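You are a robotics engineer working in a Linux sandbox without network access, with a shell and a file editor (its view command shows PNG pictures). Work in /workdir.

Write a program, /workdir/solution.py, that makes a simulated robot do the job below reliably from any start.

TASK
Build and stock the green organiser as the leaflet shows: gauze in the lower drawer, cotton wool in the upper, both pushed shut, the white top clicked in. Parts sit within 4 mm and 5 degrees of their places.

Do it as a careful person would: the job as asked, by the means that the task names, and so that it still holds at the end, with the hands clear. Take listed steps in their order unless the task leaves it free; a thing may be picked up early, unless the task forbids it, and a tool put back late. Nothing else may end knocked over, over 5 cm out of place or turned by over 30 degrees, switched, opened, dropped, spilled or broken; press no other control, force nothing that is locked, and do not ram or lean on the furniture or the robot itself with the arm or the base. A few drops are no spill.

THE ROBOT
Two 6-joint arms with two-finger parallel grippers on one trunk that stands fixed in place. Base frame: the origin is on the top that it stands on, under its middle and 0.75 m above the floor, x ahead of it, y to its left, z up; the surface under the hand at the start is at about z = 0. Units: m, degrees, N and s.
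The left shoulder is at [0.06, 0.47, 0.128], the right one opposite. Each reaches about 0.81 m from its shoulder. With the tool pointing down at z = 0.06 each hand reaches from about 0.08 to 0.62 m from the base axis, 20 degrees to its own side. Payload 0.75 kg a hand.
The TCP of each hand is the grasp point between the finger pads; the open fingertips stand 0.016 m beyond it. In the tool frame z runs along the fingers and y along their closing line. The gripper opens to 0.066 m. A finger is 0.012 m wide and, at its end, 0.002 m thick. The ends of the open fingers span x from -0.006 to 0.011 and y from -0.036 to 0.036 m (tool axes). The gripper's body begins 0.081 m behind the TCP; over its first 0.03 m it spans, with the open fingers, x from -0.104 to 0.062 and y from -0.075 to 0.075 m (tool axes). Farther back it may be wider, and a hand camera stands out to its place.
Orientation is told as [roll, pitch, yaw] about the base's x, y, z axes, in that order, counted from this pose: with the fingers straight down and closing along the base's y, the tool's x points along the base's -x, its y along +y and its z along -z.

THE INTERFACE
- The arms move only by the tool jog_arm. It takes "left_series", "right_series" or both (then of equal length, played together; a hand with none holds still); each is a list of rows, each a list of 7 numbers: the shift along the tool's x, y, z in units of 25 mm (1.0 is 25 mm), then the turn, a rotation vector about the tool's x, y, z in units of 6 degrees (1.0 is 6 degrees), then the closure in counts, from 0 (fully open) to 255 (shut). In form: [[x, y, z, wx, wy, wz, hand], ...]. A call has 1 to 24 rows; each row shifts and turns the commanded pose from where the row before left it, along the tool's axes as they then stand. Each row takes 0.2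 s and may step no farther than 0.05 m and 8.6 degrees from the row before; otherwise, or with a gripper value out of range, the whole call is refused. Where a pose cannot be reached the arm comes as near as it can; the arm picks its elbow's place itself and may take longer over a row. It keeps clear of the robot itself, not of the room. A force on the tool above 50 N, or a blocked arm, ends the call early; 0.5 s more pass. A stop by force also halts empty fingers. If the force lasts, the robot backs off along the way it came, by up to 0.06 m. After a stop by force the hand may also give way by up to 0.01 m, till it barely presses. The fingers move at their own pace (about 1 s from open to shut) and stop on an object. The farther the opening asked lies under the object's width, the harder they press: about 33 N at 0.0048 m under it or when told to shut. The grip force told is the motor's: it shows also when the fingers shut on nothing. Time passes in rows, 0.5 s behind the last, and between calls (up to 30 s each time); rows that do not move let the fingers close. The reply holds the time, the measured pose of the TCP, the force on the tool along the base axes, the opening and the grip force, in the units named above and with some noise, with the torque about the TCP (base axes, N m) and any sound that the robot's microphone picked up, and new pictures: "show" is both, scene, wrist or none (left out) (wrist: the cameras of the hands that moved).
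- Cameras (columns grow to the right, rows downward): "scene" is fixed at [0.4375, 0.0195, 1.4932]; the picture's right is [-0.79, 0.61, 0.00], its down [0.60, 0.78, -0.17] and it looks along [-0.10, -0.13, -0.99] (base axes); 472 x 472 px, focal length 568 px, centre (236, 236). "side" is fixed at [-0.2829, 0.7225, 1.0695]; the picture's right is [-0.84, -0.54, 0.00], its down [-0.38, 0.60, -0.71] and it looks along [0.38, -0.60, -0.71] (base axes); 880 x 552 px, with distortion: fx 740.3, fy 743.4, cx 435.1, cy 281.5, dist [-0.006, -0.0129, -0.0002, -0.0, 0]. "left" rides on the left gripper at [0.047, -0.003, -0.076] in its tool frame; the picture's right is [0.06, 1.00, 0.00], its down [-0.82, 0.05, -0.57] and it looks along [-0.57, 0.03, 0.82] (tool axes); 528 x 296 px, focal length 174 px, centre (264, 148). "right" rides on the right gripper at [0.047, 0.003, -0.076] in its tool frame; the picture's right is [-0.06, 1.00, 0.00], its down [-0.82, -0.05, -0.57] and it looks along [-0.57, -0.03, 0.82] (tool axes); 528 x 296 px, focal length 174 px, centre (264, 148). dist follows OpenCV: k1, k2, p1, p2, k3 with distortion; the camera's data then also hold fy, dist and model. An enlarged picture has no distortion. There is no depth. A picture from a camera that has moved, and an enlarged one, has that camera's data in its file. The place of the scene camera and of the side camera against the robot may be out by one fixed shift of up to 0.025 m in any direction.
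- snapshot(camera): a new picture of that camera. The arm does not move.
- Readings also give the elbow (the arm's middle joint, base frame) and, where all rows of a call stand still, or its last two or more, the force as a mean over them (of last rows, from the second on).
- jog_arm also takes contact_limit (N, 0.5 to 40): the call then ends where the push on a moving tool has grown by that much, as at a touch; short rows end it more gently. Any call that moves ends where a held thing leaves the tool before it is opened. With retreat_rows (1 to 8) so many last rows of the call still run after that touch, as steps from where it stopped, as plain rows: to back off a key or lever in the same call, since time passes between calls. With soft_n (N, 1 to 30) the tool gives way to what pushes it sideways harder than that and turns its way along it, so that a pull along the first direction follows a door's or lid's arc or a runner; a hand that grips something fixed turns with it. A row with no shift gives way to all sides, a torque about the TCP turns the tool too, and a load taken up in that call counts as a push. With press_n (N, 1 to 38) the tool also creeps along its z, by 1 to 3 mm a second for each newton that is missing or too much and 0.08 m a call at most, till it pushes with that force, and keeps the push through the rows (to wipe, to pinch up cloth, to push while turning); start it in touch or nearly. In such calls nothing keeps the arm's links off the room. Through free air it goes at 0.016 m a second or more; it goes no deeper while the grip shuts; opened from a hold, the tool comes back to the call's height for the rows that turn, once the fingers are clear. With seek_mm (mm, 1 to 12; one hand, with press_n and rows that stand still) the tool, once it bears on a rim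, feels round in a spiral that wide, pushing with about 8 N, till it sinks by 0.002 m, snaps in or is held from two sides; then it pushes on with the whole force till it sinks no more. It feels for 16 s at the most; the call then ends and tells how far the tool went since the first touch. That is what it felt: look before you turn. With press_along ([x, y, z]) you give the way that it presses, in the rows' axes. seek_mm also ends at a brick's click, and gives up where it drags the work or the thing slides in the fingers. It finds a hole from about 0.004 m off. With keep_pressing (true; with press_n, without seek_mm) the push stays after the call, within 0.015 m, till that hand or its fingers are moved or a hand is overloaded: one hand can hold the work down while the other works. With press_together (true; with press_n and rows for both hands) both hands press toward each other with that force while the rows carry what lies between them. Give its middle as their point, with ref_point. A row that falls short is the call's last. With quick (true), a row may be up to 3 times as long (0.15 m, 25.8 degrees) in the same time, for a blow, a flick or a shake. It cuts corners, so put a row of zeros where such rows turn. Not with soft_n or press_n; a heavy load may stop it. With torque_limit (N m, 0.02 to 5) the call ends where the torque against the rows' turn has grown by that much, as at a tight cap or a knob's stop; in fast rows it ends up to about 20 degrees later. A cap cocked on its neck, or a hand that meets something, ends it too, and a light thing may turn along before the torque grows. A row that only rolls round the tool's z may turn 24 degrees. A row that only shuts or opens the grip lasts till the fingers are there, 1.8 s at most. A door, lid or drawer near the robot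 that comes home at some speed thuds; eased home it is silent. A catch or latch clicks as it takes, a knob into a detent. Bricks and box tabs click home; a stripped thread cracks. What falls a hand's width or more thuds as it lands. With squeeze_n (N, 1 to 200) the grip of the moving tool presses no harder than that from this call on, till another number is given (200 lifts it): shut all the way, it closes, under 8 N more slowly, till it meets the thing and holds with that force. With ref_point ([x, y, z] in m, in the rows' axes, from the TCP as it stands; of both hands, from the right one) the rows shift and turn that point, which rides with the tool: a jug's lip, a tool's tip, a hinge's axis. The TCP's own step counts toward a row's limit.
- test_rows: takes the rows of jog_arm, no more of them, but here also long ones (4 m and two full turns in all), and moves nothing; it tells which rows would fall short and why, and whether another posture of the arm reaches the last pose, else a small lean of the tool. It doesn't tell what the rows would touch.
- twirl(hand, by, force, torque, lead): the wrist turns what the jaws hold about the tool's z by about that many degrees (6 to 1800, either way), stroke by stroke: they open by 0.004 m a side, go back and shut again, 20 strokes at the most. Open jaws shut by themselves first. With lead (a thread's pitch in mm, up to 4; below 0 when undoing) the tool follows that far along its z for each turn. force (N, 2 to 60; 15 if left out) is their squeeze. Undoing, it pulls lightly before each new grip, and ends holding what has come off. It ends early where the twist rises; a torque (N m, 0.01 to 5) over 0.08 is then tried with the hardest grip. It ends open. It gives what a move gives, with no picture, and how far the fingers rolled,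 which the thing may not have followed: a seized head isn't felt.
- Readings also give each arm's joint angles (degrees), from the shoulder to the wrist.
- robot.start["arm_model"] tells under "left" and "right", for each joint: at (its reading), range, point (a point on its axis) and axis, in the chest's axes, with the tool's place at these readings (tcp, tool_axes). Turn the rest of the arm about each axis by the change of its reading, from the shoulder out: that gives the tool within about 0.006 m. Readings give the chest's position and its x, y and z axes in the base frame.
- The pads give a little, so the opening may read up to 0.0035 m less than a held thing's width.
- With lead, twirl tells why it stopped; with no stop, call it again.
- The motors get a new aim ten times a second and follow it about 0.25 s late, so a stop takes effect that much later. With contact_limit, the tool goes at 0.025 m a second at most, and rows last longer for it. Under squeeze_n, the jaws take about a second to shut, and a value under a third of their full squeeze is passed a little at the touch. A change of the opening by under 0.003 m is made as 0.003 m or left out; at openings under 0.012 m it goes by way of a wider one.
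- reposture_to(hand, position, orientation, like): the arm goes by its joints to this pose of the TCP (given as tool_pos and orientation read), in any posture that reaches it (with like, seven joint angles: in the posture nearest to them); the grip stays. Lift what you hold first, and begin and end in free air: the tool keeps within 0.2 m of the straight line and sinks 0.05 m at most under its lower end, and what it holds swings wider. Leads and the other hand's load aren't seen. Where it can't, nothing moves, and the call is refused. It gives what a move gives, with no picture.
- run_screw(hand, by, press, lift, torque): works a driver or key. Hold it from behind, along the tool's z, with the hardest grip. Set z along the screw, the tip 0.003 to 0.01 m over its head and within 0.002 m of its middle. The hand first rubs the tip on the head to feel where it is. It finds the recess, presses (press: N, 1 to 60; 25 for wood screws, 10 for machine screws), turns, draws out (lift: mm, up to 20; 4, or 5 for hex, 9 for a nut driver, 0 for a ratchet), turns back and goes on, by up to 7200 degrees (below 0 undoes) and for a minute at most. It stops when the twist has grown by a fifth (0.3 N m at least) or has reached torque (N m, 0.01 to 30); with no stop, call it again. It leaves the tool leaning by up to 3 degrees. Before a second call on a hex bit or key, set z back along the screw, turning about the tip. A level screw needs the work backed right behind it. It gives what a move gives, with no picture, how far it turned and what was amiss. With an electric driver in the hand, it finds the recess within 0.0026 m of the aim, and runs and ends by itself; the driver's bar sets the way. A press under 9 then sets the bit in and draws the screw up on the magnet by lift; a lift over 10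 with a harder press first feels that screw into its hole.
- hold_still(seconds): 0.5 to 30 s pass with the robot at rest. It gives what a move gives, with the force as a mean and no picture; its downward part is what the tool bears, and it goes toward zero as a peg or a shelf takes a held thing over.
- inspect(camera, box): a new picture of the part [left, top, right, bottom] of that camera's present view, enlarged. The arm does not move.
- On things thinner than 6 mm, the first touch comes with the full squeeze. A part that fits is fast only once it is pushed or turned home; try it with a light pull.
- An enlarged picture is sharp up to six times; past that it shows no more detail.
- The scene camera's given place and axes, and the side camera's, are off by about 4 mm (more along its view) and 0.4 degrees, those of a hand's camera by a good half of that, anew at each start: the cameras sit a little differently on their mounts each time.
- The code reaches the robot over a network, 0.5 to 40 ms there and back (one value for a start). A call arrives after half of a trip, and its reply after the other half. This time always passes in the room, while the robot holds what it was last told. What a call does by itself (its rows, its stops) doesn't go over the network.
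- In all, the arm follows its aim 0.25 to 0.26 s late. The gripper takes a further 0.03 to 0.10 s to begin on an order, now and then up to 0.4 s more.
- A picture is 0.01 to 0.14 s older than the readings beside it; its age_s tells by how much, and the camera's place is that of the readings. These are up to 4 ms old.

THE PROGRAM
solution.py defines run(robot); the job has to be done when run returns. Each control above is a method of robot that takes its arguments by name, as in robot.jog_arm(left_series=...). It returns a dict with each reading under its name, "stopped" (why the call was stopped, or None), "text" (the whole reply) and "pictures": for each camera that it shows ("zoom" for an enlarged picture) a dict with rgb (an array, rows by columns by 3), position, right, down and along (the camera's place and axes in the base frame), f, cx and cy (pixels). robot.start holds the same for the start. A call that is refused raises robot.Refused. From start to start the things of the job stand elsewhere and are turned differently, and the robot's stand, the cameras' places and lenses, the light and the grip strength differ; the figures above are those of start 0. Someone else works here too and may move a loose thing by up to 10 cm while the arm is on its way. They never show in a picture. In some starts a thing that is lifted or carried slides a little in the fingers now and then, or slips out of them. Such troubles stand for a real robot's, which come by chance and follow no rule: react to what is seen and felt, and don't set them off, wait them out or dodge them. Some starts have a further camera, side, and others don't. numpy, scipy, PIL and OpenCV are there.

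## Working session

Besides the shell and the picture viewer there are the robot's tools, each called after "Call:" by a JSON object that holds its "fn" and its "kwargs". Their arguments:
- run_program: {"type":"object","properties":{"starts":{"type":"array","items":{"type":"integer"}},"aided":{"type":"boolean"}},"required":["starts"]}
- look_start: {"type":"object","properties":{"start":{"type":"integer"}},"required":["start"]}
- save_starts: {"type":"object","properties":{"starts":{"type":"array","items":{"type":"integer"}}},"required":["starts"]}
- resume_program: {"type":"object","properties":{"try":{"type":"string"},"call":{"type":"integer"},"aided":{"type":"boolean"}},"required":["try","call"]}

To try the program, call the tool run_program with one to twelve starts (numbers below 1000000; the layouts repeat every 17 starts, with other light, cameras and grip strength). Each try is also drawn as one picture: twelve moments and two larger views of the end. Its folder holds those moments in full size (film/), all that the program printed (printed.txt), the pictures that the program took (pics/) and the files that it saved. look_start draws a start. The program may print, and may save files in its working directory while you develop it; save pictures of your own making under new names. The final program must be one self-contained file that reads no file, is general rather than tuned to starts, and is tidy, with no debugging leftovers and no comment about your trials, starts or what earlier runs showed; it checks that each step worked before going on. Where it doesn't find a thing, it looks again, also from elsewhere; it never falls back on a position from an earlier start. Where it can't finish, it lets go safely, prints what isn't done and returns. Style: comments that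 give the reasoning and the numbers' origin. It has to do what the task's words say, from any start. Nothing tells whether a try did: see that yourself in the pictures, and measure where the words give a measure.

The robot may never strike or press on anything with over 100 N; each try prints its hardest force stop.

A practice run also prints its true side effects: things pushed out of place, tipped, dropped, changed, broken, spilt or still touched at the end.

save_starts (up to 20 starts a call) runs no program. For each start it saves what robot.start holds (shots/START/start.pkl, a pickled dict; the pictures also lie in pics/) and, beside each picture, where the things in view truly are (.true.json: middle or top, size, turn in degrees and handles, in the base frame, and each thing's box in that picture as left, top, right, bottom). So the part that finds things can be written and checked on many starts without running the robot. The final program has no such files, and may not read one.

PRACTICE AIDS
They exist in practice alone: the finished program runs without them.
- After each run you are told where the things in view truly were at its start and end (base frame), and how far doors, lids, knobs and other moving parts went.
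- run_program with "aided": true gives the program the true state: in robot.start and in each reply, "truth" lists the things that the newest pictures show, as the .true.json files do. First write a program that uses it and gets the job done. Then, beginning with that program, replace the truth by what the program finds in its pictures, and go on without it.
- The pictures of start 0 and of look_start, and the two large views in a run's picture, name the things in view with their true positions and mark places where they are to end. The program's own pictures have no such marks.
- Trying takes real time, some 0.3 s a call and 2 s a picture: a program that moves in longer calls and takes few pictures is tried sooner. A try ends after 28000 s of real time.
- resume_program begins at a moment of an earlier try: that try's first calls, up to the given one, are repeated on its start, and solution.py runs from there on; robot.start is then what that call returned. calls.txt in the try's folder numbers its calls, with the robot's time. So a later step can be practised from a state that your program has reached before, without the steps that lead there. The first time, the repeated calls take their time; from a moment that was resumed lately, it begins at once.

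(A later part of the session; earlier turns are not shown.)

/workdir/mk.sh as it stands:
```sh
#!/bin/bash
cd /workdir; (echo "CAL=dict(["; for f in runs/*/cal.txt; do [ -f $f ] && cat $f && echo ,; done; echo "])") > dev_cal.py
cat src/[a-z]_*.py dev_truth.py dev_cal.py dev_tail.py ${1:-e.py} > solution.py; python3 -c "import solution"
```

```bash
cd /workdir && cat src/n_parts.py; cat dev_tail.py e.py
```

```text
# --------------------------------------------------------------------------------------
# How each kind of part is handled
# --------------------------------------------------------------------------------------

class DividerJob(Job):
    def __init__(self, bench, thing, divider):
        super().__init__(bench, thing)
        self.divider = divider
        self.home = self.place(FLOOR)
        self.allowed = (0.6, 1.2, 1.2) if divider.grooves else (1.2, 0.5, 1.2)

    def grasps(self):
        # The fingers are some 22 mm wide where they cross the edge, and must keep off the grooves.
        spots = {0: (-8, 0, 8), 1: (-34, -22, 22, 34), 2: (-46, 0, 46)}[len(self.divider.grooves)]
        return [grasp for x in spots for depth, cost in ((20 * MM, 0), (14 * MM, 0.4))
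                for grasp in self.pinches((x, 0, self.divider.height), depth, 0, cost + abs(x) / 80, range(-48, 49, 6), (-8, -4, 0, 4, 8))]

    def place(self, z, toward_wall=0.0):
        x, y, yaw = self.divider.seat
        return self.shell.at(*((x, y) + np.array(self.divider.wall) * toward_wall), z) @ turn(EZ, yaw * DEG)

    def ways(self):
        edge, place = self.divider.edge, self.place
        return [(0, [place(RIM + 18 if any(self.divider.wall) else edge + 30, -8), place(edge + 4, -2.5), place(edge + 2.5, 1),
                     place(edge - 7, 0.8), place(self.divider.mouth - 10), place(FLOOR)])]

    def put(self):
        self.carry()
        way = self.way
        self.enter(*([way[2:4], way[4:5]] if self.divider.grooves else [way[2:5]]))
        self.leave_at(way[5])
        self.measure()


class DrawerJob(Job):
    opening, release = 32 * MM, 22 * MM
    turns = (np.eye(4),)
    slants = (45, 72)
    allowed = (1.2, 1.2, 0.6)

    def __init__(self, bench, thing, sill=FLOOR):
        super().__init__(bench, thing)
        self.sill = sill
        self.home = self.place(2 * DRAWER_Y, 0)

    def grasps(self):
        return [grasp for side in (-1, 1) for y in (-50, -35, -20, -5)
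                for grasp in self.pinches((side * (DRAWER_X - 0.95), y, DRAWER_Z), 24 * MM, 90, abs(y) / 100, leans=(-12, -6, 0, 6, 12))]

    def leading_points(self):
        return box((-DRAWER_X, DRAWER_X), (DRAWER_Y - 30, DRAWER_Y), (0, DRAWER_Z)) * MM * self.thing.scale

    def place(self, depth, rise):
        """The drawer with its back end `depth` inside the shell."""
        return self.shell.at(BAY_X, -76 - DRAWER_Y + depth, self.sill + rise)

    def ways(self):
        # The slot is only 3 to 4 mm higher than the drawer. Coming in on a downward slope, it slips
        # in even if it first meets the slot's lintel. The upper one stays up only with its middle well in.
        rise, depths = (0, (50, 70, 90)) if self.sill == FLOOR else (0.7, (90, 100))
        return [((100 - depth) / 200, [self.place(-14, 26), self.place(-3.5, rise + 4.2), self.place(6, 0),
                                       self.place(14, 0), self.place(depth, 0)]) for depth in depths]

    def put(self):
        self.carry()
        self.enter(self.way[2:4])
        self.leave_at(self.way[4])
        self.measure()

    def needs_push(self):
        across, out, up = np.abs(self.misses(self.home)).max(0) / MM
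        return across < 6 and up < 5 and out < 135

    def push(self):
        def rest():
            return -self.misses(self.home)[:, 1].mean()

        touch = self.reach_for((0, -DRAWER_Y - 12, 21), EY * max(rest(), MM), EY - EZ)
        along = self.shell.pose[:3, 1]
        # The arm is soft and the shell light: 4 mm more press it shut and shift the shell by next to nothing.
        shut = pose(along * (rest() + 4 * MM)) @ touch
        self.arm.glide(shut, speed=0.03, in_air=False)
        self.thing.pose = self.shell.pose @ self.home
        self.arm.glide(pose(-20 * MM * along) @ shut, LIFT @ pose(-30 * MM * along) @ shut, in_air=False)
        self.measure()


class StockJob(Job):
    opening, thin = FULL_OPENING, False
    squeeze = 5                           # cartons and soft things are marked from about 7 N on
    slants = (15, 50)
    allowed = (1.0, 2.0, 2.5)

    def __init__(self, bench, thing, sill=FLOOR):
        super().__init__(bench, thing)
        self.release = 2 * thing.solids.high[0] + 5 * MM
        self.home = self.shell.at(BAY_X, -1.3, sill + 1.8)

    def grasps(self):
        height = self.thing.shape.high[2] / MM
        return [grasp for y in (-20, -10, 0, 10, 20)
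                for grasp in self.pinches((0, y, 0.42 * height), 0, 90, abs(y) / 20, leans=(-12, -6, 0, 6, 12))]

    def ways(self):
        return [(z / 8, [self.shell.at(BAY_X, -1.3, height) for height in (RIM + 18, RIM + 4, RIM - 10, z)]) for z in range(60, 84, 3)]

    def put(self):
        self.carry()
        self.hover()
        self.leave_at(self.way[-1])
        self.arm.set_opening(FULL_OPENING)
        self.thing.pose = self.shell.pose @ self.home
        self.measure()

    def is_home(self):
        return (self.offset() < (20, 40, 12)).all()   # anywhere on the drawer's floor


class BottleJob(Job):
    opening, release, thin = 54 * MM, 46 * MM, False
    turns = [turn(EZ, angle * DEG) for angle in range(0, 360, 30)]
    allowed = (0.8, 0.8, 2.0)

    def __init__(self, bench, thing):
        super().__init__(bench, thing)
        self.home = self.shell.at((TRAY_X + PLATE + TRAY_RIGHT) / 2, BACK_ROW, FLOOR)

    def grasps(self):
        """By the cap; a lying bottle also by its body, though only to stand it up."""
        if self.thing.pose[2, 2] > 0.7:
            return [grasp for yaw in range(0, 180, 30) for grasp in self.pinches((0, 0, 102), 9 * MM, yaw, 0, range(-75, 76, 15))]
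        return [(cost / 4, grasp) for yaw in range(0, 360, 10) for z in (40, 60)
                for cost, grasp in self.pinches((0, 0, z), 7 * MM, yaw, 0, range(40, 141, 10))]

    def leading_points(self):
        return np.outer((0, self.thing.solids.high[2]), EZ)

    def ways(self):
        return [(0, [self.shell.at(z=z) @ self.home for z in (RIM + 18, 72, 48, 6, -1)])]

    def put(self):
        self.carry()
        self.enter(self.way[2:4])
        self.arm.steer(self.tool_for(self.way[3]), apply(self.arm.hand.grip, self.leading_points()), self.gauge)
        self.leave_at(self.way[4])
        self.measure()

    def offset(self):
        return np.abs(self.misses(self.home)).max(0) / MM


class TopJob(Job):
    slants = (40, 65)

    def __init__(self, bench, thing):
        super().__init__(bench, thing)
        self.home, self.pressed = self.shell.at(BAY_X, 0, LEDGE), 0

    def grasps(self):
        depth = 10 * MM * self.thing.scale
        spots = [(x, 0, 0) for x in (-22, 0, 22)]
        spots += [(side * (TOP_X - 1.25), y, 90) for side in (-1, 1) for y in (-52, -22, 22, 52)]
        spots += [(x, side * (TOP_Y - 1.25), 0) for side in (-1, 1) for x in (-22, 0, 22)]
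        return [grasp for x, y, yaw in spots
                for grasp in self.pinches((x, y, TOP_Z), depth, yaw, math.hypot(x, y) / 50, range(-60, 61, 6), range(-21, 22, 7))]

    def ways(self):
        return [(0, [self.shell.at(BAY_X, 0, z) for z in (RIM + 18, RIM + 3.5, RIM - 5)])]

    def put(self):
        self.carry()
        self.enter(self.way[2:])
        self.leave_at(self.way[2])
        self.measure()

    def is_home(self):
        return self.pressed and super().is_home()

    def needs_push(self):
        return (self.offset() < (3, 3, 8)).all()

    def push(self):
        touch = self.reach_for((0, 20 * (-1) ** self.pressed, 3), -5 * MM * EZ, -EZ)
        arm = self.arm
        arm.glide(touch, speed=0.02, in_air=False)
        arm.jog([[0.0] * 6 + [arm.closure]] * 12, press_n=30, press_along=[float(v) for v in -arm.tool[2, :3]])
        self.pressed += 1
        arm.glide(shift(z=45 * MM) @ touch, in_air=False)
        self.measure()


class SetAside(Job):
    """Puts a thing down on the table between the arms, out of the needed space."""

    turns = (np.eye(4),)

    def __init__(self, job, needed):
        super().__init__(job.bench, job.thing)
        self.grasps, self.opening, self.release, self.squeeze = job.grasps, job.opening, job.opening, job.squeeze
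        self.arm, self.needed, self.done = job.arm, needed, False

    def ways(self):
        bench, thing = self.bench, self.thing
        keep_off = bench.bodies(but=thing)[1:] + self.needed
        spots = sorted(itertools.product(np.arange(0.06, 0.3, 0.02), np.arange(-0.3, 0.1, 0.02)), key=lambda xy: math.dist(xy, (0.18, -0.05)))
        ways = []
        for cost, rest in enumerate(RESTS[thing.shape]):
            places = (level(x, y, bench.table, bench.random.uniform(-math.pi, math.pi)) @ scaled(rest, thing.scale)
                      for x, y in spots for _ in range(3))
            free = (T for T in places if not any(meet(thing.placed(T), body, 30 * MM) for body in keep_off))
            ways += [(4 * cost, inverse(self.shell.pose) @ [LIFT @ T, T]) for T in itertools.islice(free, 24)]
        return ways

    def make_room(self):
        self.plan()

    def put(self):
        self.bring_over()
        self.arm.glide(self.arm.chain.eased(self.tool_for(self.way[0])), speed=0.1)
        self.arm.glide(self.tool_for(self.way[1]), speed=0.03)
        self.let_go()
        self.done = True

    def is_home(self):
        return self.done


HANDLING = {DRAWER: DrawerJob, GAUZE: StockJob, COTTON: StockJob, BOTTLE: BottleJob, TOP: TopJob}


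# ======================= development only =======================
import os, pickle, time, traceback
np.set_printoptions(precision=2, suppress=True, linewidth=200)
U6 = np.array([1e3, 1e3, 1e3, 1 / DEG, 1 / DEG, 1 / DEG])
START = int(os.getcwd().split('start')[-1]) if 'start' in os.getcwd() else 0
T0 = time.time(); COUNT = [0, 0]; BENCH = []
def say(*a):
    print(f'[{time.time()-T0:4.0f}s c{COUNT[0]}]', *a, flush=True)
def true_things(word, s=None):
    return [t for t in TRUTH[(START if s is None else s) % 17]['things'] if word in t['name']]
def true_shell(s=None):
    t = true_things('shell', s)[0]
    return level(*t['centre'][:2], t['foot_top_z'][0], t['yaw'] * DEG), t['size'][0] / .24
def overlay(name, view, items, S=1.5):
    im = (255 * (np.clip(view.rgb[:, :, ::-1], 0, 255) / 255) ** .7).astype('u1'); im = cv2.resize(im, None, fx=S, fy=S, interpolation=cv2.INTER_CUBIC)
    for k, (thing, T) in enumerate(items):
        for p in view.without(thing).edges(thing.shape, T, thing.scale)[1]:
            cv2.circle(im, tuple(np.round(((p + .5) * S - .5) * 8).astype(int)), 5, [(0, 0, 255), (255, 0, 255), (0, 200, 255)][k % 3], -1, cv2.LINE_AA, 3)
    cv2.imwrite(name + '.jpg', im, [1, 85])
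def packed(view):
    return view.but(rgb=cv2.imencode('.png', view.rgb.astype('u1'))[1], smooth=None,
                    screens=[(getattr(b, 'name', ''), b.solids.corner_sets, b.pose, b.berth) for b in view.screens]).__dict__
_locate = locate
def locate(view, thing, covariance, *a, **k):
    t = time.time(); fit = _locate(view, thing, covariance, *a, **k); COUNT[1] += 1
    say(f'fit {COUNT[1]:03d} {thing.name}{"*" if a and a[0] else ""}: match {fit.match:.2f} sup {fit.support:.0f} d', numbers(inverse(thing.pose) @ fit.pose) * U6, 'sd', np.sqrt(np.diag(fit.covariance))[:6] * U6, f'{time.time()-t:.1f}s')
    pickle.dump(([packed(view.without(thing))], thing.name, thing.pose, thing.scale, covariance, a, k, fit.pose), open(f'f{COUNT[1]:03d}.pkl', 'wb'))
    return fit
LATEST = {}
class Counting:
    def __init__(s, robot): s.robot = robot; s.start = robot.start; s.Refused = robot.Refused; s.log = open('replies.txt', 'w')
    def __getattr__(s, n):
        def f(**k):
            r = getattr(s.robot, n)(**k); COUNT[0] += 1
            if n != 'inspect':
                s.last = r; s.log.write(f'--- {COUNT[0]} {n} {[(a, b if "series" not in a else len(b)) for a, b in k.items()]}\n{r["text"]}\n'); s.log.flush()
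            if r.get('stopped'): say('STOPPED', r['stopped'])
            for name in {t['name'] for t in r.get('truth') or []}: LATEST[name] = [dict(t, call=COUNT[0]) for t in r['truth'] if t['name'] == name]
            for line in r['text'].split('\n'):
                if any(w in line.lower() for w in ('sound', 'hear', 'click', 'thud')): say('SOUND', line)
            return r
        return f
WORDS = {SHELL: 'shell', DRAWER: 'green drawer', GAUZE: 'gauze', COTTON: 'folded', BOTTLE: 'spirit', TOP: 'organiser top', **{d.shape: d.name.replace('left', 'low').replace('right', 'low') for d in DIVIDERS}}
def true_in_shell(bench, thing):
    """centre and yaw in the shell: believed minus true"""
    c = [t for n, ts in LATEST.items() if WORDS[thing.shape] in n for t in ts if t['call'] > COUNT[0] - 2]; s = LATEST.get('green organiser shell')
    if not c or not s: return ''
    t = min(c, key=lambda t: norm(t['centre'] - thing.centre)); s = s[0]; W = level(*s['centre'][:2], s['foot_top_z'][0], s['yaw'] * DEG)
    rel = inverse(bench.shell.pose) @ thing.pose
    return f"ERR {(apply(rel, thing.solids.middle) - apply(inverse(W), t['centre'])) * 1e3} yaw {wrap(yaw_of(rel) / DEG - t['yaw'] + s['yaw'], 90):.1f} tilt {t['tilt']} z {t['foot_top_z']} shell {s['centre']} {s['yaw']}"
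MOVES = []
_follow = Arm.follow
def follow(self, postures, *a, **k):
    q0, d0 = self.joints, self.droop.copy()
    try: return _follow(self, postures, *a, **k)
    finally: MOVES.append(dict(call=COUNT[0], arm=self.name, q0=q0, path=np.array(postures), q1=self.joints, aim=self.chain.joints(self.command) + self.offsets, droop=d0, offsets=self.offsets.copy(), force=self.bench.robot.last[self.name + '_ft_force']))
Arm.follow = follow
def truth_shell(bench):
    W, sc = true_shell(); room = np.array(TRUTH[START % 17]['room'])
    bench.shell = Thing('shell', SHELL, shift(.01, -.015, .012) @ W, sc * 1.015, .02); bench.things.append(bench.shell)
    bench.table = bench.shell.pose[2, 3]; bench.furnish(room, .01)
def true_pose(t, shape, sc):
    T = level(*t['centre'], t['yaw'] * DEG)
    if t['tilt'] > 60: T = T @ turn(EY, math.pi / 2)
    return T @ pose(-shape.middle * sc)
def truth_things(bench, look=True):
    W, _ = true_shell(); sc = bench.shell.scale; M = bench.shell.pose @ inverse(W); M = pose(bench.shell.pose[:3, 3] - W[:3, 3])
    if globals().get('FAKE'):
        W, sc = true_shell(); bench.shell.__init__('shell', SHELL, W, sc); M = np.eye(4); bench.table = W[2, 3]
        for a in bench.arms: a.berth = 0.
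    bench.furnish(M @ np.array(TRUTH[START % 17]['room']), .006)
    out = {}
    for name, word, k, shape in (('drawer', 'green drawer', 0, DRAWER), ('drawer2', 'green drawer', 1, DRAWER), ('gauze', 'gauze', 0, GAUZE), ('cotton', 'folded', 0, COTTON), ('bottle', 'spirit', 0, BOTTLE), ('top', 'organiser top', 0, TOP)):
        out[name] = Thing(name, shape, M @ true_pose(true_things(word)[k], shape, sc), sc, .006 * bool(look))
    t = true_things('low long')[0]
    rack = Thing('rack', RACK, M @ level(*t['centre'][:2], W[2, 3], t['yaw'] * DEG) @ shift(y=59 * MM * sc), sc, .006 * bool(look))
    bench.things += [rack, *out.values()]; bench.unseen = []
    if look:
        for th in bench.things[1:]:
            if look is True or th.name in look: say('examine', th.name, examine(bench, th))
    bench.things.remove(rack)
    for d in DIVIDERS:
        out[d.name] = Thing(d.name, d.shape, rack.pose @ rack.at(*d.racked, BOARD), sc); bench.things.append(out[d.name])
    return out
def cached_calibrate(bench):
    if START in CAL and not globals().get('FAKE'):
        T, sc, arms = CAL[START]; bench.shell.__init__('shell', SHELL, np.array(T), sc); bench.table = T[2][3]
        for a, (o, m) in zip(bench.arms, arms): a.offsets, a.mount, a.berth = np.array(o), np.array(m), 0.
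    elif not globals().get('FAKE'):
        S = calibrate(bench); say('misfits', adjust(bench, S))
        open('cal.txt', 'w').write(repr((START, (bench.shell.pose.tolist(), float(bench.shell.scale), [(a.offsets.tolist(), a.mount.tolist()) for a in bench.arms]))))
    W, sc = true_shell(); say('shell err', numbers(inverse(W) @ bench.shell.pose) * U6, bench.shell.scale, sc)
    for a in bench.arms: say(a.name, a.offsets / DEG, numbers(inverse(a.given_mount) @ a.mount) * U6)
def _wrap(cls, name, show):
    f = getattr(cls, name)
    def g(self, *a, **k):
        t = time.time(); r = f(self, *a, **k); say(name, show(self, r), f'{time.time()-t:.1f}s'); return r
    setattr(cls, name, g)
_wrap(Job, 'plan', lambda s, r: f'{type(s).__name__} {s.thing.name} {s.arm.name} cost {COST} at {s.grasp[:3, 3] * 1e3} z {s.grasp[:3, 2]} x {s.grasp[:3, 0]} end {s.way[-1][:3, 3] * 1e3 / s.thing.scale}')
_wrap(Job, 'take', lambda s, r: ('width', s.bench.robot.last[s.arm.name + '_gripper_width'], s.bench.robot.last[s.arm.name + '_grip_force']))
_wrap(Job, 'hover', lambda s, r: (s.misses(s.way[1]).min(0) * 1e3, s.misses(s.way[1]).max(0) * 1e3))
_wrap(Watch, 'measure', lambda s, r: f"{numbers(inverse(s.bench.shell.pose) @ s.thing.pose) * U6 / np.repeat([s.thing.scale, 1], 3)} cam {numbers(inverse(s.site) @ s.error @ s.site) * U6} {true_in_shell(s.bench, s.thing)}")
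_wrap(Job, 'do', lambda s, r: f'DONE {type(s).__name__} {s.thing.name} {s.offset() if hasattr(s, "home") else ""}')
_wrap(Job, 'reach_for', lambda s, r: f'{s.arm.name} cost {COST} z {r[:3, 2]} width {s.bench.robot.last[s.arm.name + "_gripper_width"]}')
_wrap(Watch, '__init__', lambda s, r: apply(inverse(s.bench.shell.pose), (s.arm.other.tool @ s.arm.other.mount)[:3, 3]) * 1e3)
def run(robot):
    try: main(Counting(robot))
    except Exception as e: say('CRASH', repr(e)[:300], [(x.name, x.lineno) for x in traceback.extract_tb(e.__traceback__)[-12:]])
    pickle.dump(MOVES, open('moves.pkl', 'wb')); say('end'); print('\n' * 3000)
_rate = rate
def rate(arm, costs, tools, stages, *a):
    r = _rate(arm, costs, tools, stages, *a)
    if len(r) and os.environ.get('WHY'):
        q = arm.chain.joints(np.array(tools)); st = arm.strain(q); total = costs + st.max(1)
        say('rate:', arm.name, 'reach per pose', np.isfinite(st).sum(0), 'all', np.isfinite(total).sum(), 'of', len(total), 'good', np.isfinite(r).sum(), 'best', r.min())
        for i in np.argsort(total)[:np.isfinite(total).sum()][::max(1, np.isfinite(total).sum() // 4)] if r.min() == np.inf else [r.argmin()]:
            out = []
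            for part, hand, obstacles in stages:
                c = [arm.clearance(q[i, part], hand, [b]) for b in obstacles]; k = int(np.argmin([x.min() for x in c])); b = obstacles[k]
                out.append((getattr(b, 'name', 'fix%d' % (arm.bench.fixtures.index(b) if b in arm.bench.fixtures else -1)), (c[k] * 1e3).round().tolist()))
            say('   z', tools[i][1][:3, 2], out)
    return r
_cheapest = cheapest
def cheapest(options):
    options = list(options); COST[:] = [round(float(min([o[0] for o in options], default=np.inf)), 2)]; return _cheapest(options)
COST = []

SHAPES = dict(shell=SHELL, rack=RACK, drawer=DRAWER, gauze=GAUZE, cotton=COTTON, bottle=BOTTLE, top=TOP, **{d.name: d.shape for d in DIVIDERS})
def save_state(bench):
    key = {v: k for k, v in SHAPES.items()}
    pickle.dump(dict(start=START, table=bench.table, room=bench.fixtures[-1].pose, berth=bench.fixtures[-1].berth, boards=[(b.solids.corner_sets, b.pose, b.berth) for b in bench.boards],
        things=[(t.name, key[t.shape], t.pose, t.scale, t.berth, t in bench.fitted) for t in bench.things], scene=bench.lenses['scene'].camera,
        arms=[dict(offsets=a.offsets, mount=a.mount, read_tool=a.read_tool, command=a.command, droop=a.droop, closure=a.closure, berth=a.berth,
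                   hand=(a.hand.opening, a.hand.load and bench.things.index(a.hand.load), a.hand.grip)) for a in bench.arms]), open(f's{COUNT[0]:03d}.pkl', 'wb'))
def load_state(bench, f):
    s = pickle.load(open(f, 'rb')); bench.table = s['table']; bench.furnish(s['room'], s['berth']); bench.lenses['scene'].camera = s['scene']
    bench.boards = [Body(Solids(c), T, b) for c, T, b in s['boards']]
    bench.things = [Thing(n, SHAPES[k], T, sc, b) for n, k, T, sc, b, _ in s['things']]; bench.shell = bench.things[0]
    bench.fitted = [t for t, r in zip(bench.things, s['things']) if r[-1]]
    for a, d in zip(bench.arms, s['arms']):
        a.__dict__.update(d); o, l, g = d['hand']; a.hand = Hand(o, l and bench.things[l], g)
def _saving(cls, name):
    f = getattr(cls, name)
    def g(self, *a, **k): save_state(self.bench); return f(self, *a, **k)
    setattr(cls, name, g)
for _n in ('plan', 'bring_over', 'reach_for'): _saving(Job, _n)
SETBACKS=[]
def roll_call(bench):
    SETBACKS.append(1);traceback.print_exc(file=__import__('sys').stdout) if os.environ.get('WHY') else 0
    if len(SETBACKS)>(0 if globals().get('FAKE') else 2): SETBACKS.clear();raise Setback('enough')
def main(robot):
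    bench=Bench(robot);truth_shell(bench);cached_calibrate(bench)
    T=truth_things(bench,True)
    D=sorted([T['drawer'],T['drawer2']],key=lambda t:norm(t.centre-apply(bench.shell.pose,(-.07,-.16,0))))
    jobs=[DividerJob(bench,T[d.name],d) for d in DIVIDERS] if globals().get('FAKE') else []
    for job in jobs+[DrawerJob(bench,D[0]),StockJob(bench,T['gauze']),DrawerJob(bench,D[1],RAIL),StockJob(bench,T['cotton'],RAIL),BottleJob(bench,T['bottle']),TopJob(bench,T['top'])]:
        try: job.do()
        except Setback as e:
            say('SETBACK',job.thing.name,e)
            if any(a.hand.load for a in bench.arms): raise
            if job.thing not in bench.fitted: bench.fitted.append(job.thing)
```

```bash
cd /workdir && cat fake.py plans.py lg.sh ed.py sf.py dev.py truth.py; ls runs; ls runs/016_start12 | head -30
```

```text
"""kinematic stand-in for the robot: python3 fake.py layouts..."""
import sys,os,time,numpy as np
sys.path.insert(0,'/workdir');import truth
os.makedirs('/tmp/fake',exist_ok=True);os.chdir('/tmp/fake')
import solution as S
class Fake:
    class Refused(Exception): pass
    def __init__(s,n):
        s.start=truth.start(n);s.r=dict(s.start);s.T={};s.M={};s.r['time']=0;s.r['text']=''
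        for a in('left','right'):
            r,p,y=np.radians(s.r[a+'_orientation']);s.T[a]=S.pose(s.r[a+'_tool_pos'],S.rot(S.EZ*y)@S.rot(S.EY*p)@S.rot(S.EX*r))@S.DOWN
            s.M[a]=S.inverse(s.T[a])@S.given_camera(s.start['pictures'][a])
    def hold_still(s,seconds): return dict(s.r)
    def jog_arm(s,**k):
        for a in s.T:
            rows=k.get(a+'_series',[]);assert len(rows)<=24
            for row in rows:
                v=np.array(row[:6])*S.ROW_UNITS;assert S.norm(v[:3])<.05 and S.norm(v[3:])<8.6*S.DEG,row
                s.T[a]=s.T[a]@S.small(v);s.r[a+'_gripper_width']=.066*(1-row[6]/255);s.r['time']+=.2
                if row[6]==255: s.r[a+'_gripper_width']=.002
            s.r[a+'_tool_pos']=s.T[a][:3,3].copy();s.r[a+'_orientation']=S.Rotation.from_matrix((s.T[a]@S.DOWN)[:3,:3]).as_euler('xyz',degrees=True)
        s.r['time']+=.5;return dict(s.r)
    def inspect(s,camera,box):
        p=dict(s.start['pictures'][camera]);h,w=p['rgb'].shape[:2];assert 0<=box[0]<box[2]<=w and 0<=box[1]<box[3]<=h,box
        z=w/(box[2]-box[0]);p.update(f=p['f']*z,cx=(p['cx']-box[0])*z,cy=(p['cy']-box[1])*z)
        if camera in s.T: C=s.T[camera]@s.M[camera];p.update(position=C[:3,3],right=C[:3,0],down=C[:3,1],along=C[:3,2])
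        return dict(pictures=dict(zoom=p),stopped=None,text='')
S.FRICTION[:]=0;S.FAKE=True
S.locate=lambda view,thing,*a,**k: S.Fit(thing.pose,thing.scale,.8,300,S.doubt(.3,.1))
if __name__=='__main__':
    for n in map(int,sys.argv[1:]):
        S.START=n;S.T0=time.time();S.COUNT[0]=0;print('=== layout',n);f=Fake(n)
        try: S.main(S.Counting(f))
        except Exception as e: print("FAIL",repr(e)[:200],[(x.name,x.lineno) for x in S.traceback.extract_tb(e.__traceback__)[1:]])
        print('robot time',round(f.r['time']),'cpu',round(time.time()-S.T0))
"""planning only: plans.py layouts (env J = job name filter)"""
import os,sys;sys.path.insert(0,'/workdir')
from fake import *
if not os.environ.get('WHY'): S.say=lambda *a:None
for n in map(int,sys.argv[1:]):
    S.START=n;b=S.Bench(S.Counting(Fake(n)));S.truth_shell(b);T=S.truth_things(b,False);t0=time.time()
    D=sorted([T['drawer'],T['drawer2']],key=lambda t:S.norm(t.centre-S.apply(b.shell.pose,(-.07,-.16,0))))
    out=[]
    for j in [S.DividerJob(b,T[d.name],d) for d in S.DIVIDERS]+[S.DrawerJob(b,D[0]),S.StockJob(b,T['gauze']),S.DrawerJob(b,D[1],S.RAIL),S.StockJob(b,T['cotton'],S.RAIL),S.BottleJob(b,T['bottle']),S.TopJob(b,T['top'])]:
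        nm=''.join(w[0] for w in j.thing.name.split()) if ' ' in j.thing.name else j.thing.name[:3]
        if os.environ.get('J',nm)==nm:
            for tag,f in (('',lambda:j.plan()),('*',lambda:j.plan([t for t in b.loose if t is not j.thing and t.shape in S.HANDLING])),('>',lambda:(k:=S.SetAside(j,[]),k.plan(),setattr(j,'arm',k.arm)))):
                try: f();out.append(f'{nm}{tag}:{j.arm.name[0]}{S.COST[0]:.1f}');break
                except S.Setback: pass
            else: out.append(nm+':NONE')
        j.thing.pose=b.shell.pose@j.home;b.fitted.append(j.thing)
    print(n,' '.join(out),f'{time.time()-t0:.0f}s',flush=True)
#!/bin/bash
# [N=lines] [W=width] lg.sh run [pattern to drop]
grep . /workdir/runs/$1/printed.txt | grep -v '^ \|^Traceback\|^During' | grep -v "${2:-] fit }" | sed 's/  */ /g; s/\[ /[/g; s/array//g; s/ sd \[[^]]*\]//' | uniq | cut -c1-${W:-200} | tail -n +${F:-1} | head -${N:-60}
def sub(f,a,b,n=1):
    s=open(f).read();assert a in s,(f,a);open(f,'w').write(s.replace(a,b,n))
def cut(f,a,b,new):
    s=open(f).read();i=s.index(a);k=s.index(b,i) if b else len(s);open(f,'w').write(s[:i]+new+s[k:])
import glob
A,B,C,D,E,F,G,H,I=(glob.glob(f'/workdir/src/{c}_*.py')[0] for c in 'abcdefghi');M='/workdir/src/m_jobs.py';T='/workdir/dev_tail.py'
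K='/workdir/src/k_survey.py';N='/workdir/src/n_parts.py';Z='/workdir/src/z_main.py'
"""show fits: sf.py run k1 k2 ... (env S scale, RAW=1 adds plain picture, COLS)"""
exec(open('dev.py').read())
SH=dict(shell=SHELL,rack=RACK,drawer=DRAWER,drawer2=DRAWER,gauze=GAUZE,cotton=COTTON,bottle=BOTTLE,top=TOP,**{d.name:d.shape for d in DIVIDERS})
SH['cotton wool']=COTTON
if __name__=='__main__':
    ims=[];S=float(os.environ.get('S',1.5))
    for k in map(int,sys.argv[2:]):
        V,name,T,s,cov,a,kw,res=loadfit(sys.argv[1],k)
        for v in V:
            if os.environ.get('RAW'): ims.append(draw(v,[],S,.55))
            ims.append(draw(v,[(SH[name],res,s)]+[(SH[name],T,s)]*bool(os.environ.get('PRIOR')),S,.55));cv2.putText(ims[-1],str(k),(4,16),0,.6,(0,255,255))
    tile(ims,int(os.environ.get('COLS',2)),'v/a.png')
import pickle,sys,time,glob,json,os
for f in sorted(glob.glob('/workdir/src/[a-z]_*.py')): exec(compile(open(f).read(),f,'exec'))
np.set_printoptions(precision=2,suppress=True,linewidth=200)
U6=np.array([1e3,1e3,1e3,1/DEG,1/DEG,1/DEG])
def draw(view,items,S=2,G=0.7,r=5):
    im=(255*(np.clip(view.rgb[:,:,::-1],0,255)/255)**G).astype('u1');im=cv2.resize(im,None,fx=S,fy=S,interpolation=cv2.INTER_CUBIC)
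    for k,(shape,T,s) in enumerate(items):
        i,px,n=view.edges(shape,T,s)
        for p in px: cv2.circle(im,tuple(np.round(((p+.5)*S-.5)*8).astype(int)),r,[(0,0,255),(255,0,255),(0,200,255),(255,80,0)][k%4],-1,cv2.LINE_AA,3)
    return im
def tile(ims,cols,out):
    h=max(i.shape[0] for i in ims);w=max(i.shape[1] for i in ims);M=np.zeros((-(-len(ims)//cols)*h,cols*w,3),'u1')
    for k,i in enumerate(ims): M[k//cols*h:k//cols*h+i.shape[0],k%cols*w:k%cols*w+i.shape[1]]=i
    cv2.imwrite(out,M)
def read_pose(r,n):
    a,b,c=np.radians(r[n+'_orientation']);return pose(r[n+'_tool_pos'],rot(EZ*c)@rot(EY*b)@rot(EX*a))@DOWN
def unpack(d):
    v=View.__new__(View);v.__dict__.update(d);v.rgb=cv2.imdecode(d['rgb'],1).astype('f4');v.smooth=cv2.GaussianBlur(v.rgb,(0,0),.6)
    v.screens=[]
    for n,c,T,b in d['screens']: B=Body(Solids(c),T,b);B.name=n;v.screens.append(B)
    return v
def loadfit(run,k):
    V,name,T,s,cov,a,kw,res=pickle.load(open(f'runs/{run}/f{k:03d}.pkl','rb'));return [unpack(v) for v in V],name,T,s,cov,a,kw,res
import json,glob,pickle
def things(s):
    seen={}
    for f in glob.glob(f'/workdir/shots/{s}/pics/*.true.json'):
        for t in json.load(open(f))['things']:
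            seen[(t['name'],tuple(t['centre']))]=t
    return [t for k,t in sorted(seen.items())]
def start(s): return pickle.load(open(f'/workdir/shots/{s}/start.pkl','rb'))
002_start10
003_start2
004_start1
004_start3
006_start1
007_start1
008_start1
009_start1
009_start18
010_start1
010_start3
011_start1
011_start4
012_start1
012_start3
013_start1
013_start3
014_start0
014_start3
015_start12
015_start13
016_start12
016_start13
calls.txt
f001.pkl
f002.pkl
f003.pkl
f004.pkl
f005.pkl
f006.pkl
f007.pkl
f008.pkl
f009.pkl
f010.pkl
f011.pkl
f012.pkl
f013.pkl
f014.pkl
f015.pkl
f016.pkl
f017.pkl
f018.pkl
f019.pkl
f020.pkl
f021.pkl
f022.pkl
f023.pkl
f024.pkl
f025.pkl
f026.pkl
f027.pkl
f028.pkl
f029.pkl
```

```bash
cd /workdir && ./mk.sh
```

```text
(no output)
```

Call:
{"fn": "run_program", "kwargs": {"starts": [12,13], "aided": true}}

```text
start 12: the program ran to its end; ended at 639 s after 400 calls; force stops 0; side effects: none; picture: runs/017_start12/film.png
truly, at the start (base frame, m): green organiser shell middle [0.408, -0.106, 0.049], turned -104.0 degrees; tall long divider middle [0.346, -0.375, 0.04], turned -97.0 degrees; low long divider middle [0.292, -0.368, 0.029], turned -97.0 degrees; tall short divider middle [0.228, -0.428, 0.037], turned -97.0 degrees; low short divider middle [0.245, -0.292, 0.027], turned -97.0 degrees; low short divider middle [0.237, -0.36, 0.027], turned -97.0 degrees; surgical spirit bottle middle [0.196, -0.024, 0.054], turned -29.0 degrees; green drawer middle [0.282, 0.255, 0.027], turned -94.0 degrees; green drawer middle [0.171, 0.136, 0.026], turned 79.0 degrees; gauze pack middle [0.525, 0.095, 0.016], turned 127.0 degrees; folded cotton wool middle [0.529, 0.26, 0.019], turned 60.0 degrees; organiser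 top middle [0.054, -0.22, 0.006], turned 174.0 degrees; drawer board middle [0.355, 0.185, 0.002], turned -94.0 degrees; binder clip middle [0.26, -0.51, 0.396], turned -13.0 degrees; binder clip jaw middle [0.258, -0.517, 0.405], turned to -0.0 degrees (shut 0.0, open 40.0); divider board middle [0.351, -0.376, 0.009], turned -97.0 degrees
truly, at the end (base frame, m): green organiser shell middle [0.373, -0.118, 0.049], turned -100.0 degrees; tall long divider middle [0.346, -0.375, 0.04], turned -97.0 degrees; low long divider middle [0.292, -0.368, 0.029], turned -97.0 degrees; tall short divider middle [0.228, -0.428, 0.037], turned -97.0 degrees; low short divider middle [0.245, -0.292, 0.027], turned -97.0 degrees; low short divider middle [0.237, -0.36, 0.027], turned -97.0 degrees; surgical spirit bottle middle [0.407, -0.207, 0.057], turned -13.0 degrees; green drawer middle [0.38, -0.042, 0.066], turned -100.0 degrees; green drawer middle [0.38, -0.042, 0.021], turned -100.0 degrees; gauze pack middle [0.386, -0.044, 0.014], turned 80.0 degrees; folded cotton wool middle [0.387, -0.043, 0.061], turned 78.0 degrees; organiser top middle [0.387, -0.044, 0.101], turned -100.0 degrees; drawer board middle [0.355, 0.185, 0.002], turned -94.0 degrees; desk organiser middle [0.703, 0.065, 0.051], turned -93.0 degrees; organiser leaflet middle [0.65, -0.283, 0.132], turned -93.0 degrees; clear tape middle [0.351, 0.349, 0.007]
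truly, parts that move: binder clip jaw turns from 0 (shut) to 40 (open) degrees: -0 at the start, -0 to -0 on the way, -0 at the end; upper organiser drawer slides from 0 (shut) to 124 (open) mm: -0 at the start, -0 to -0 on the way, -0 at the end; lower organiser drawer slides from 0 (shut) to 124 (open) mm: 1.4 at the start, 1.4 to 1.4 on the way, 1.4 at the end

start 13: the program ran to its end; ended at 248 s after 148 calls; force stops 0; side effects: tidy shell is still touched; picture: runs/017_start13/film.png
truly, at the start (base frame, m): green organiser shell middle [0.408, -0.037, 0.047], turned -76.0 degrees; tall long divider middle [0.366, -0.331, 0.038], turned -92.0 degrees; low long divider middle [0.309, -0.329, 0.026], turned -92.0 degrees; tall short divider middle [0.248, -0.398, 0.035], turned -92.0 degrees; low short divider middle [0.253, -0.254, 0.024], turned -92.0 degrees; low short divider middle [0.25, -0.325, 0.024], turned -92.0 degrees; surgical spirit bottle middle [0.283, -0.159, 0.053], turned 8.0 degrees; green drawer middle [0.241, 0.324, 0.024], turned 105.0 degrees; green drawer middle [0.172, 0.183, 0.023], turned -91.0 degrees; gauze pack middle [0.39, 0.186, 0.014], turned 66.0 degrees; folded cotton wool middle [0.519, 0.232, 0.016], turned 147.0 degrees; organiser top middle [0.491, -0.359, 0.011], turned -179.0 degrees; binder clip middle [0.338, -0.444, 0.391], turned -5.0 degrees; binder clip jaw middle [0.337, -0.451, 0.399], turned to -0.0 degrees (shut 0.0, open 40.0); divider board middle [0.372, -0.331, 0.005], turned -92.0 degrees; drawer board middle [0.346, 0.268, -0.002], turned -84.0 degrees
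truly, at the end (base frame, m): green organiser shell middle [0.182, -0.092, 0.125], turned -88.0 degrees; tall long divider middle [0.366, -0.331, 0.038], turned -92.0 degrees; low long divider middle [0.309, -0.329, 0.026], turned -92.0 degrees; tall short divider middle [0.248, -0.398, 0.035], turned -92.0 degrees; low short divider middle [0.253, -0.254, 0.024], turned -92.0 degrees; low short divider middle [0.25, -0.325, 0.024], turned -92.0 degrees; surgical spirit bottle middle [0.202, -0.194, 0.012], turned -75.0 degrees; green drawer middle [0.241, 0.324, 0.024], turned 105.0 degrees; green drawer middle [0.157, -0.013, 0.11], turned -88.0 degrees; gauze pack middle [0.39, 0.186, 0.014], turned 66.0 degrees; folded cotton wool middle [0.519, 0.232, 0.016], turned 147.0 degrees; organiser top middle [0.491, -0.359, 0.011], turned -179.0 degrees; divider board middle [0.372, -0.331, 0.005], turned -92.0 degrees; drawer board middle [0.346, 0.268, -0.002], turned -84.0 degrees; organiser leaflet middle [0.685, -0.182, 0.128], turned -83.0 degrees; binder clip middle [0.338, -0.444, 0.391], turned -5.0 degrees
truly, parts that move: binder clip jaw turns from 0 (shut) to 40 (open) degrees: -0 at the start, -0 to -0 on the way, -0 at the end; upper organiser drawer slides from 0 (shut) to 124 (open) mm: -0 at the start, -0 to -0 on the way, -0 at the end; lower organiser drawer slides from 0 (shut) to 124 (open) mm: 1.4 at the start, 1.4 to 1.4 on the way, 1.4 at the end
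```

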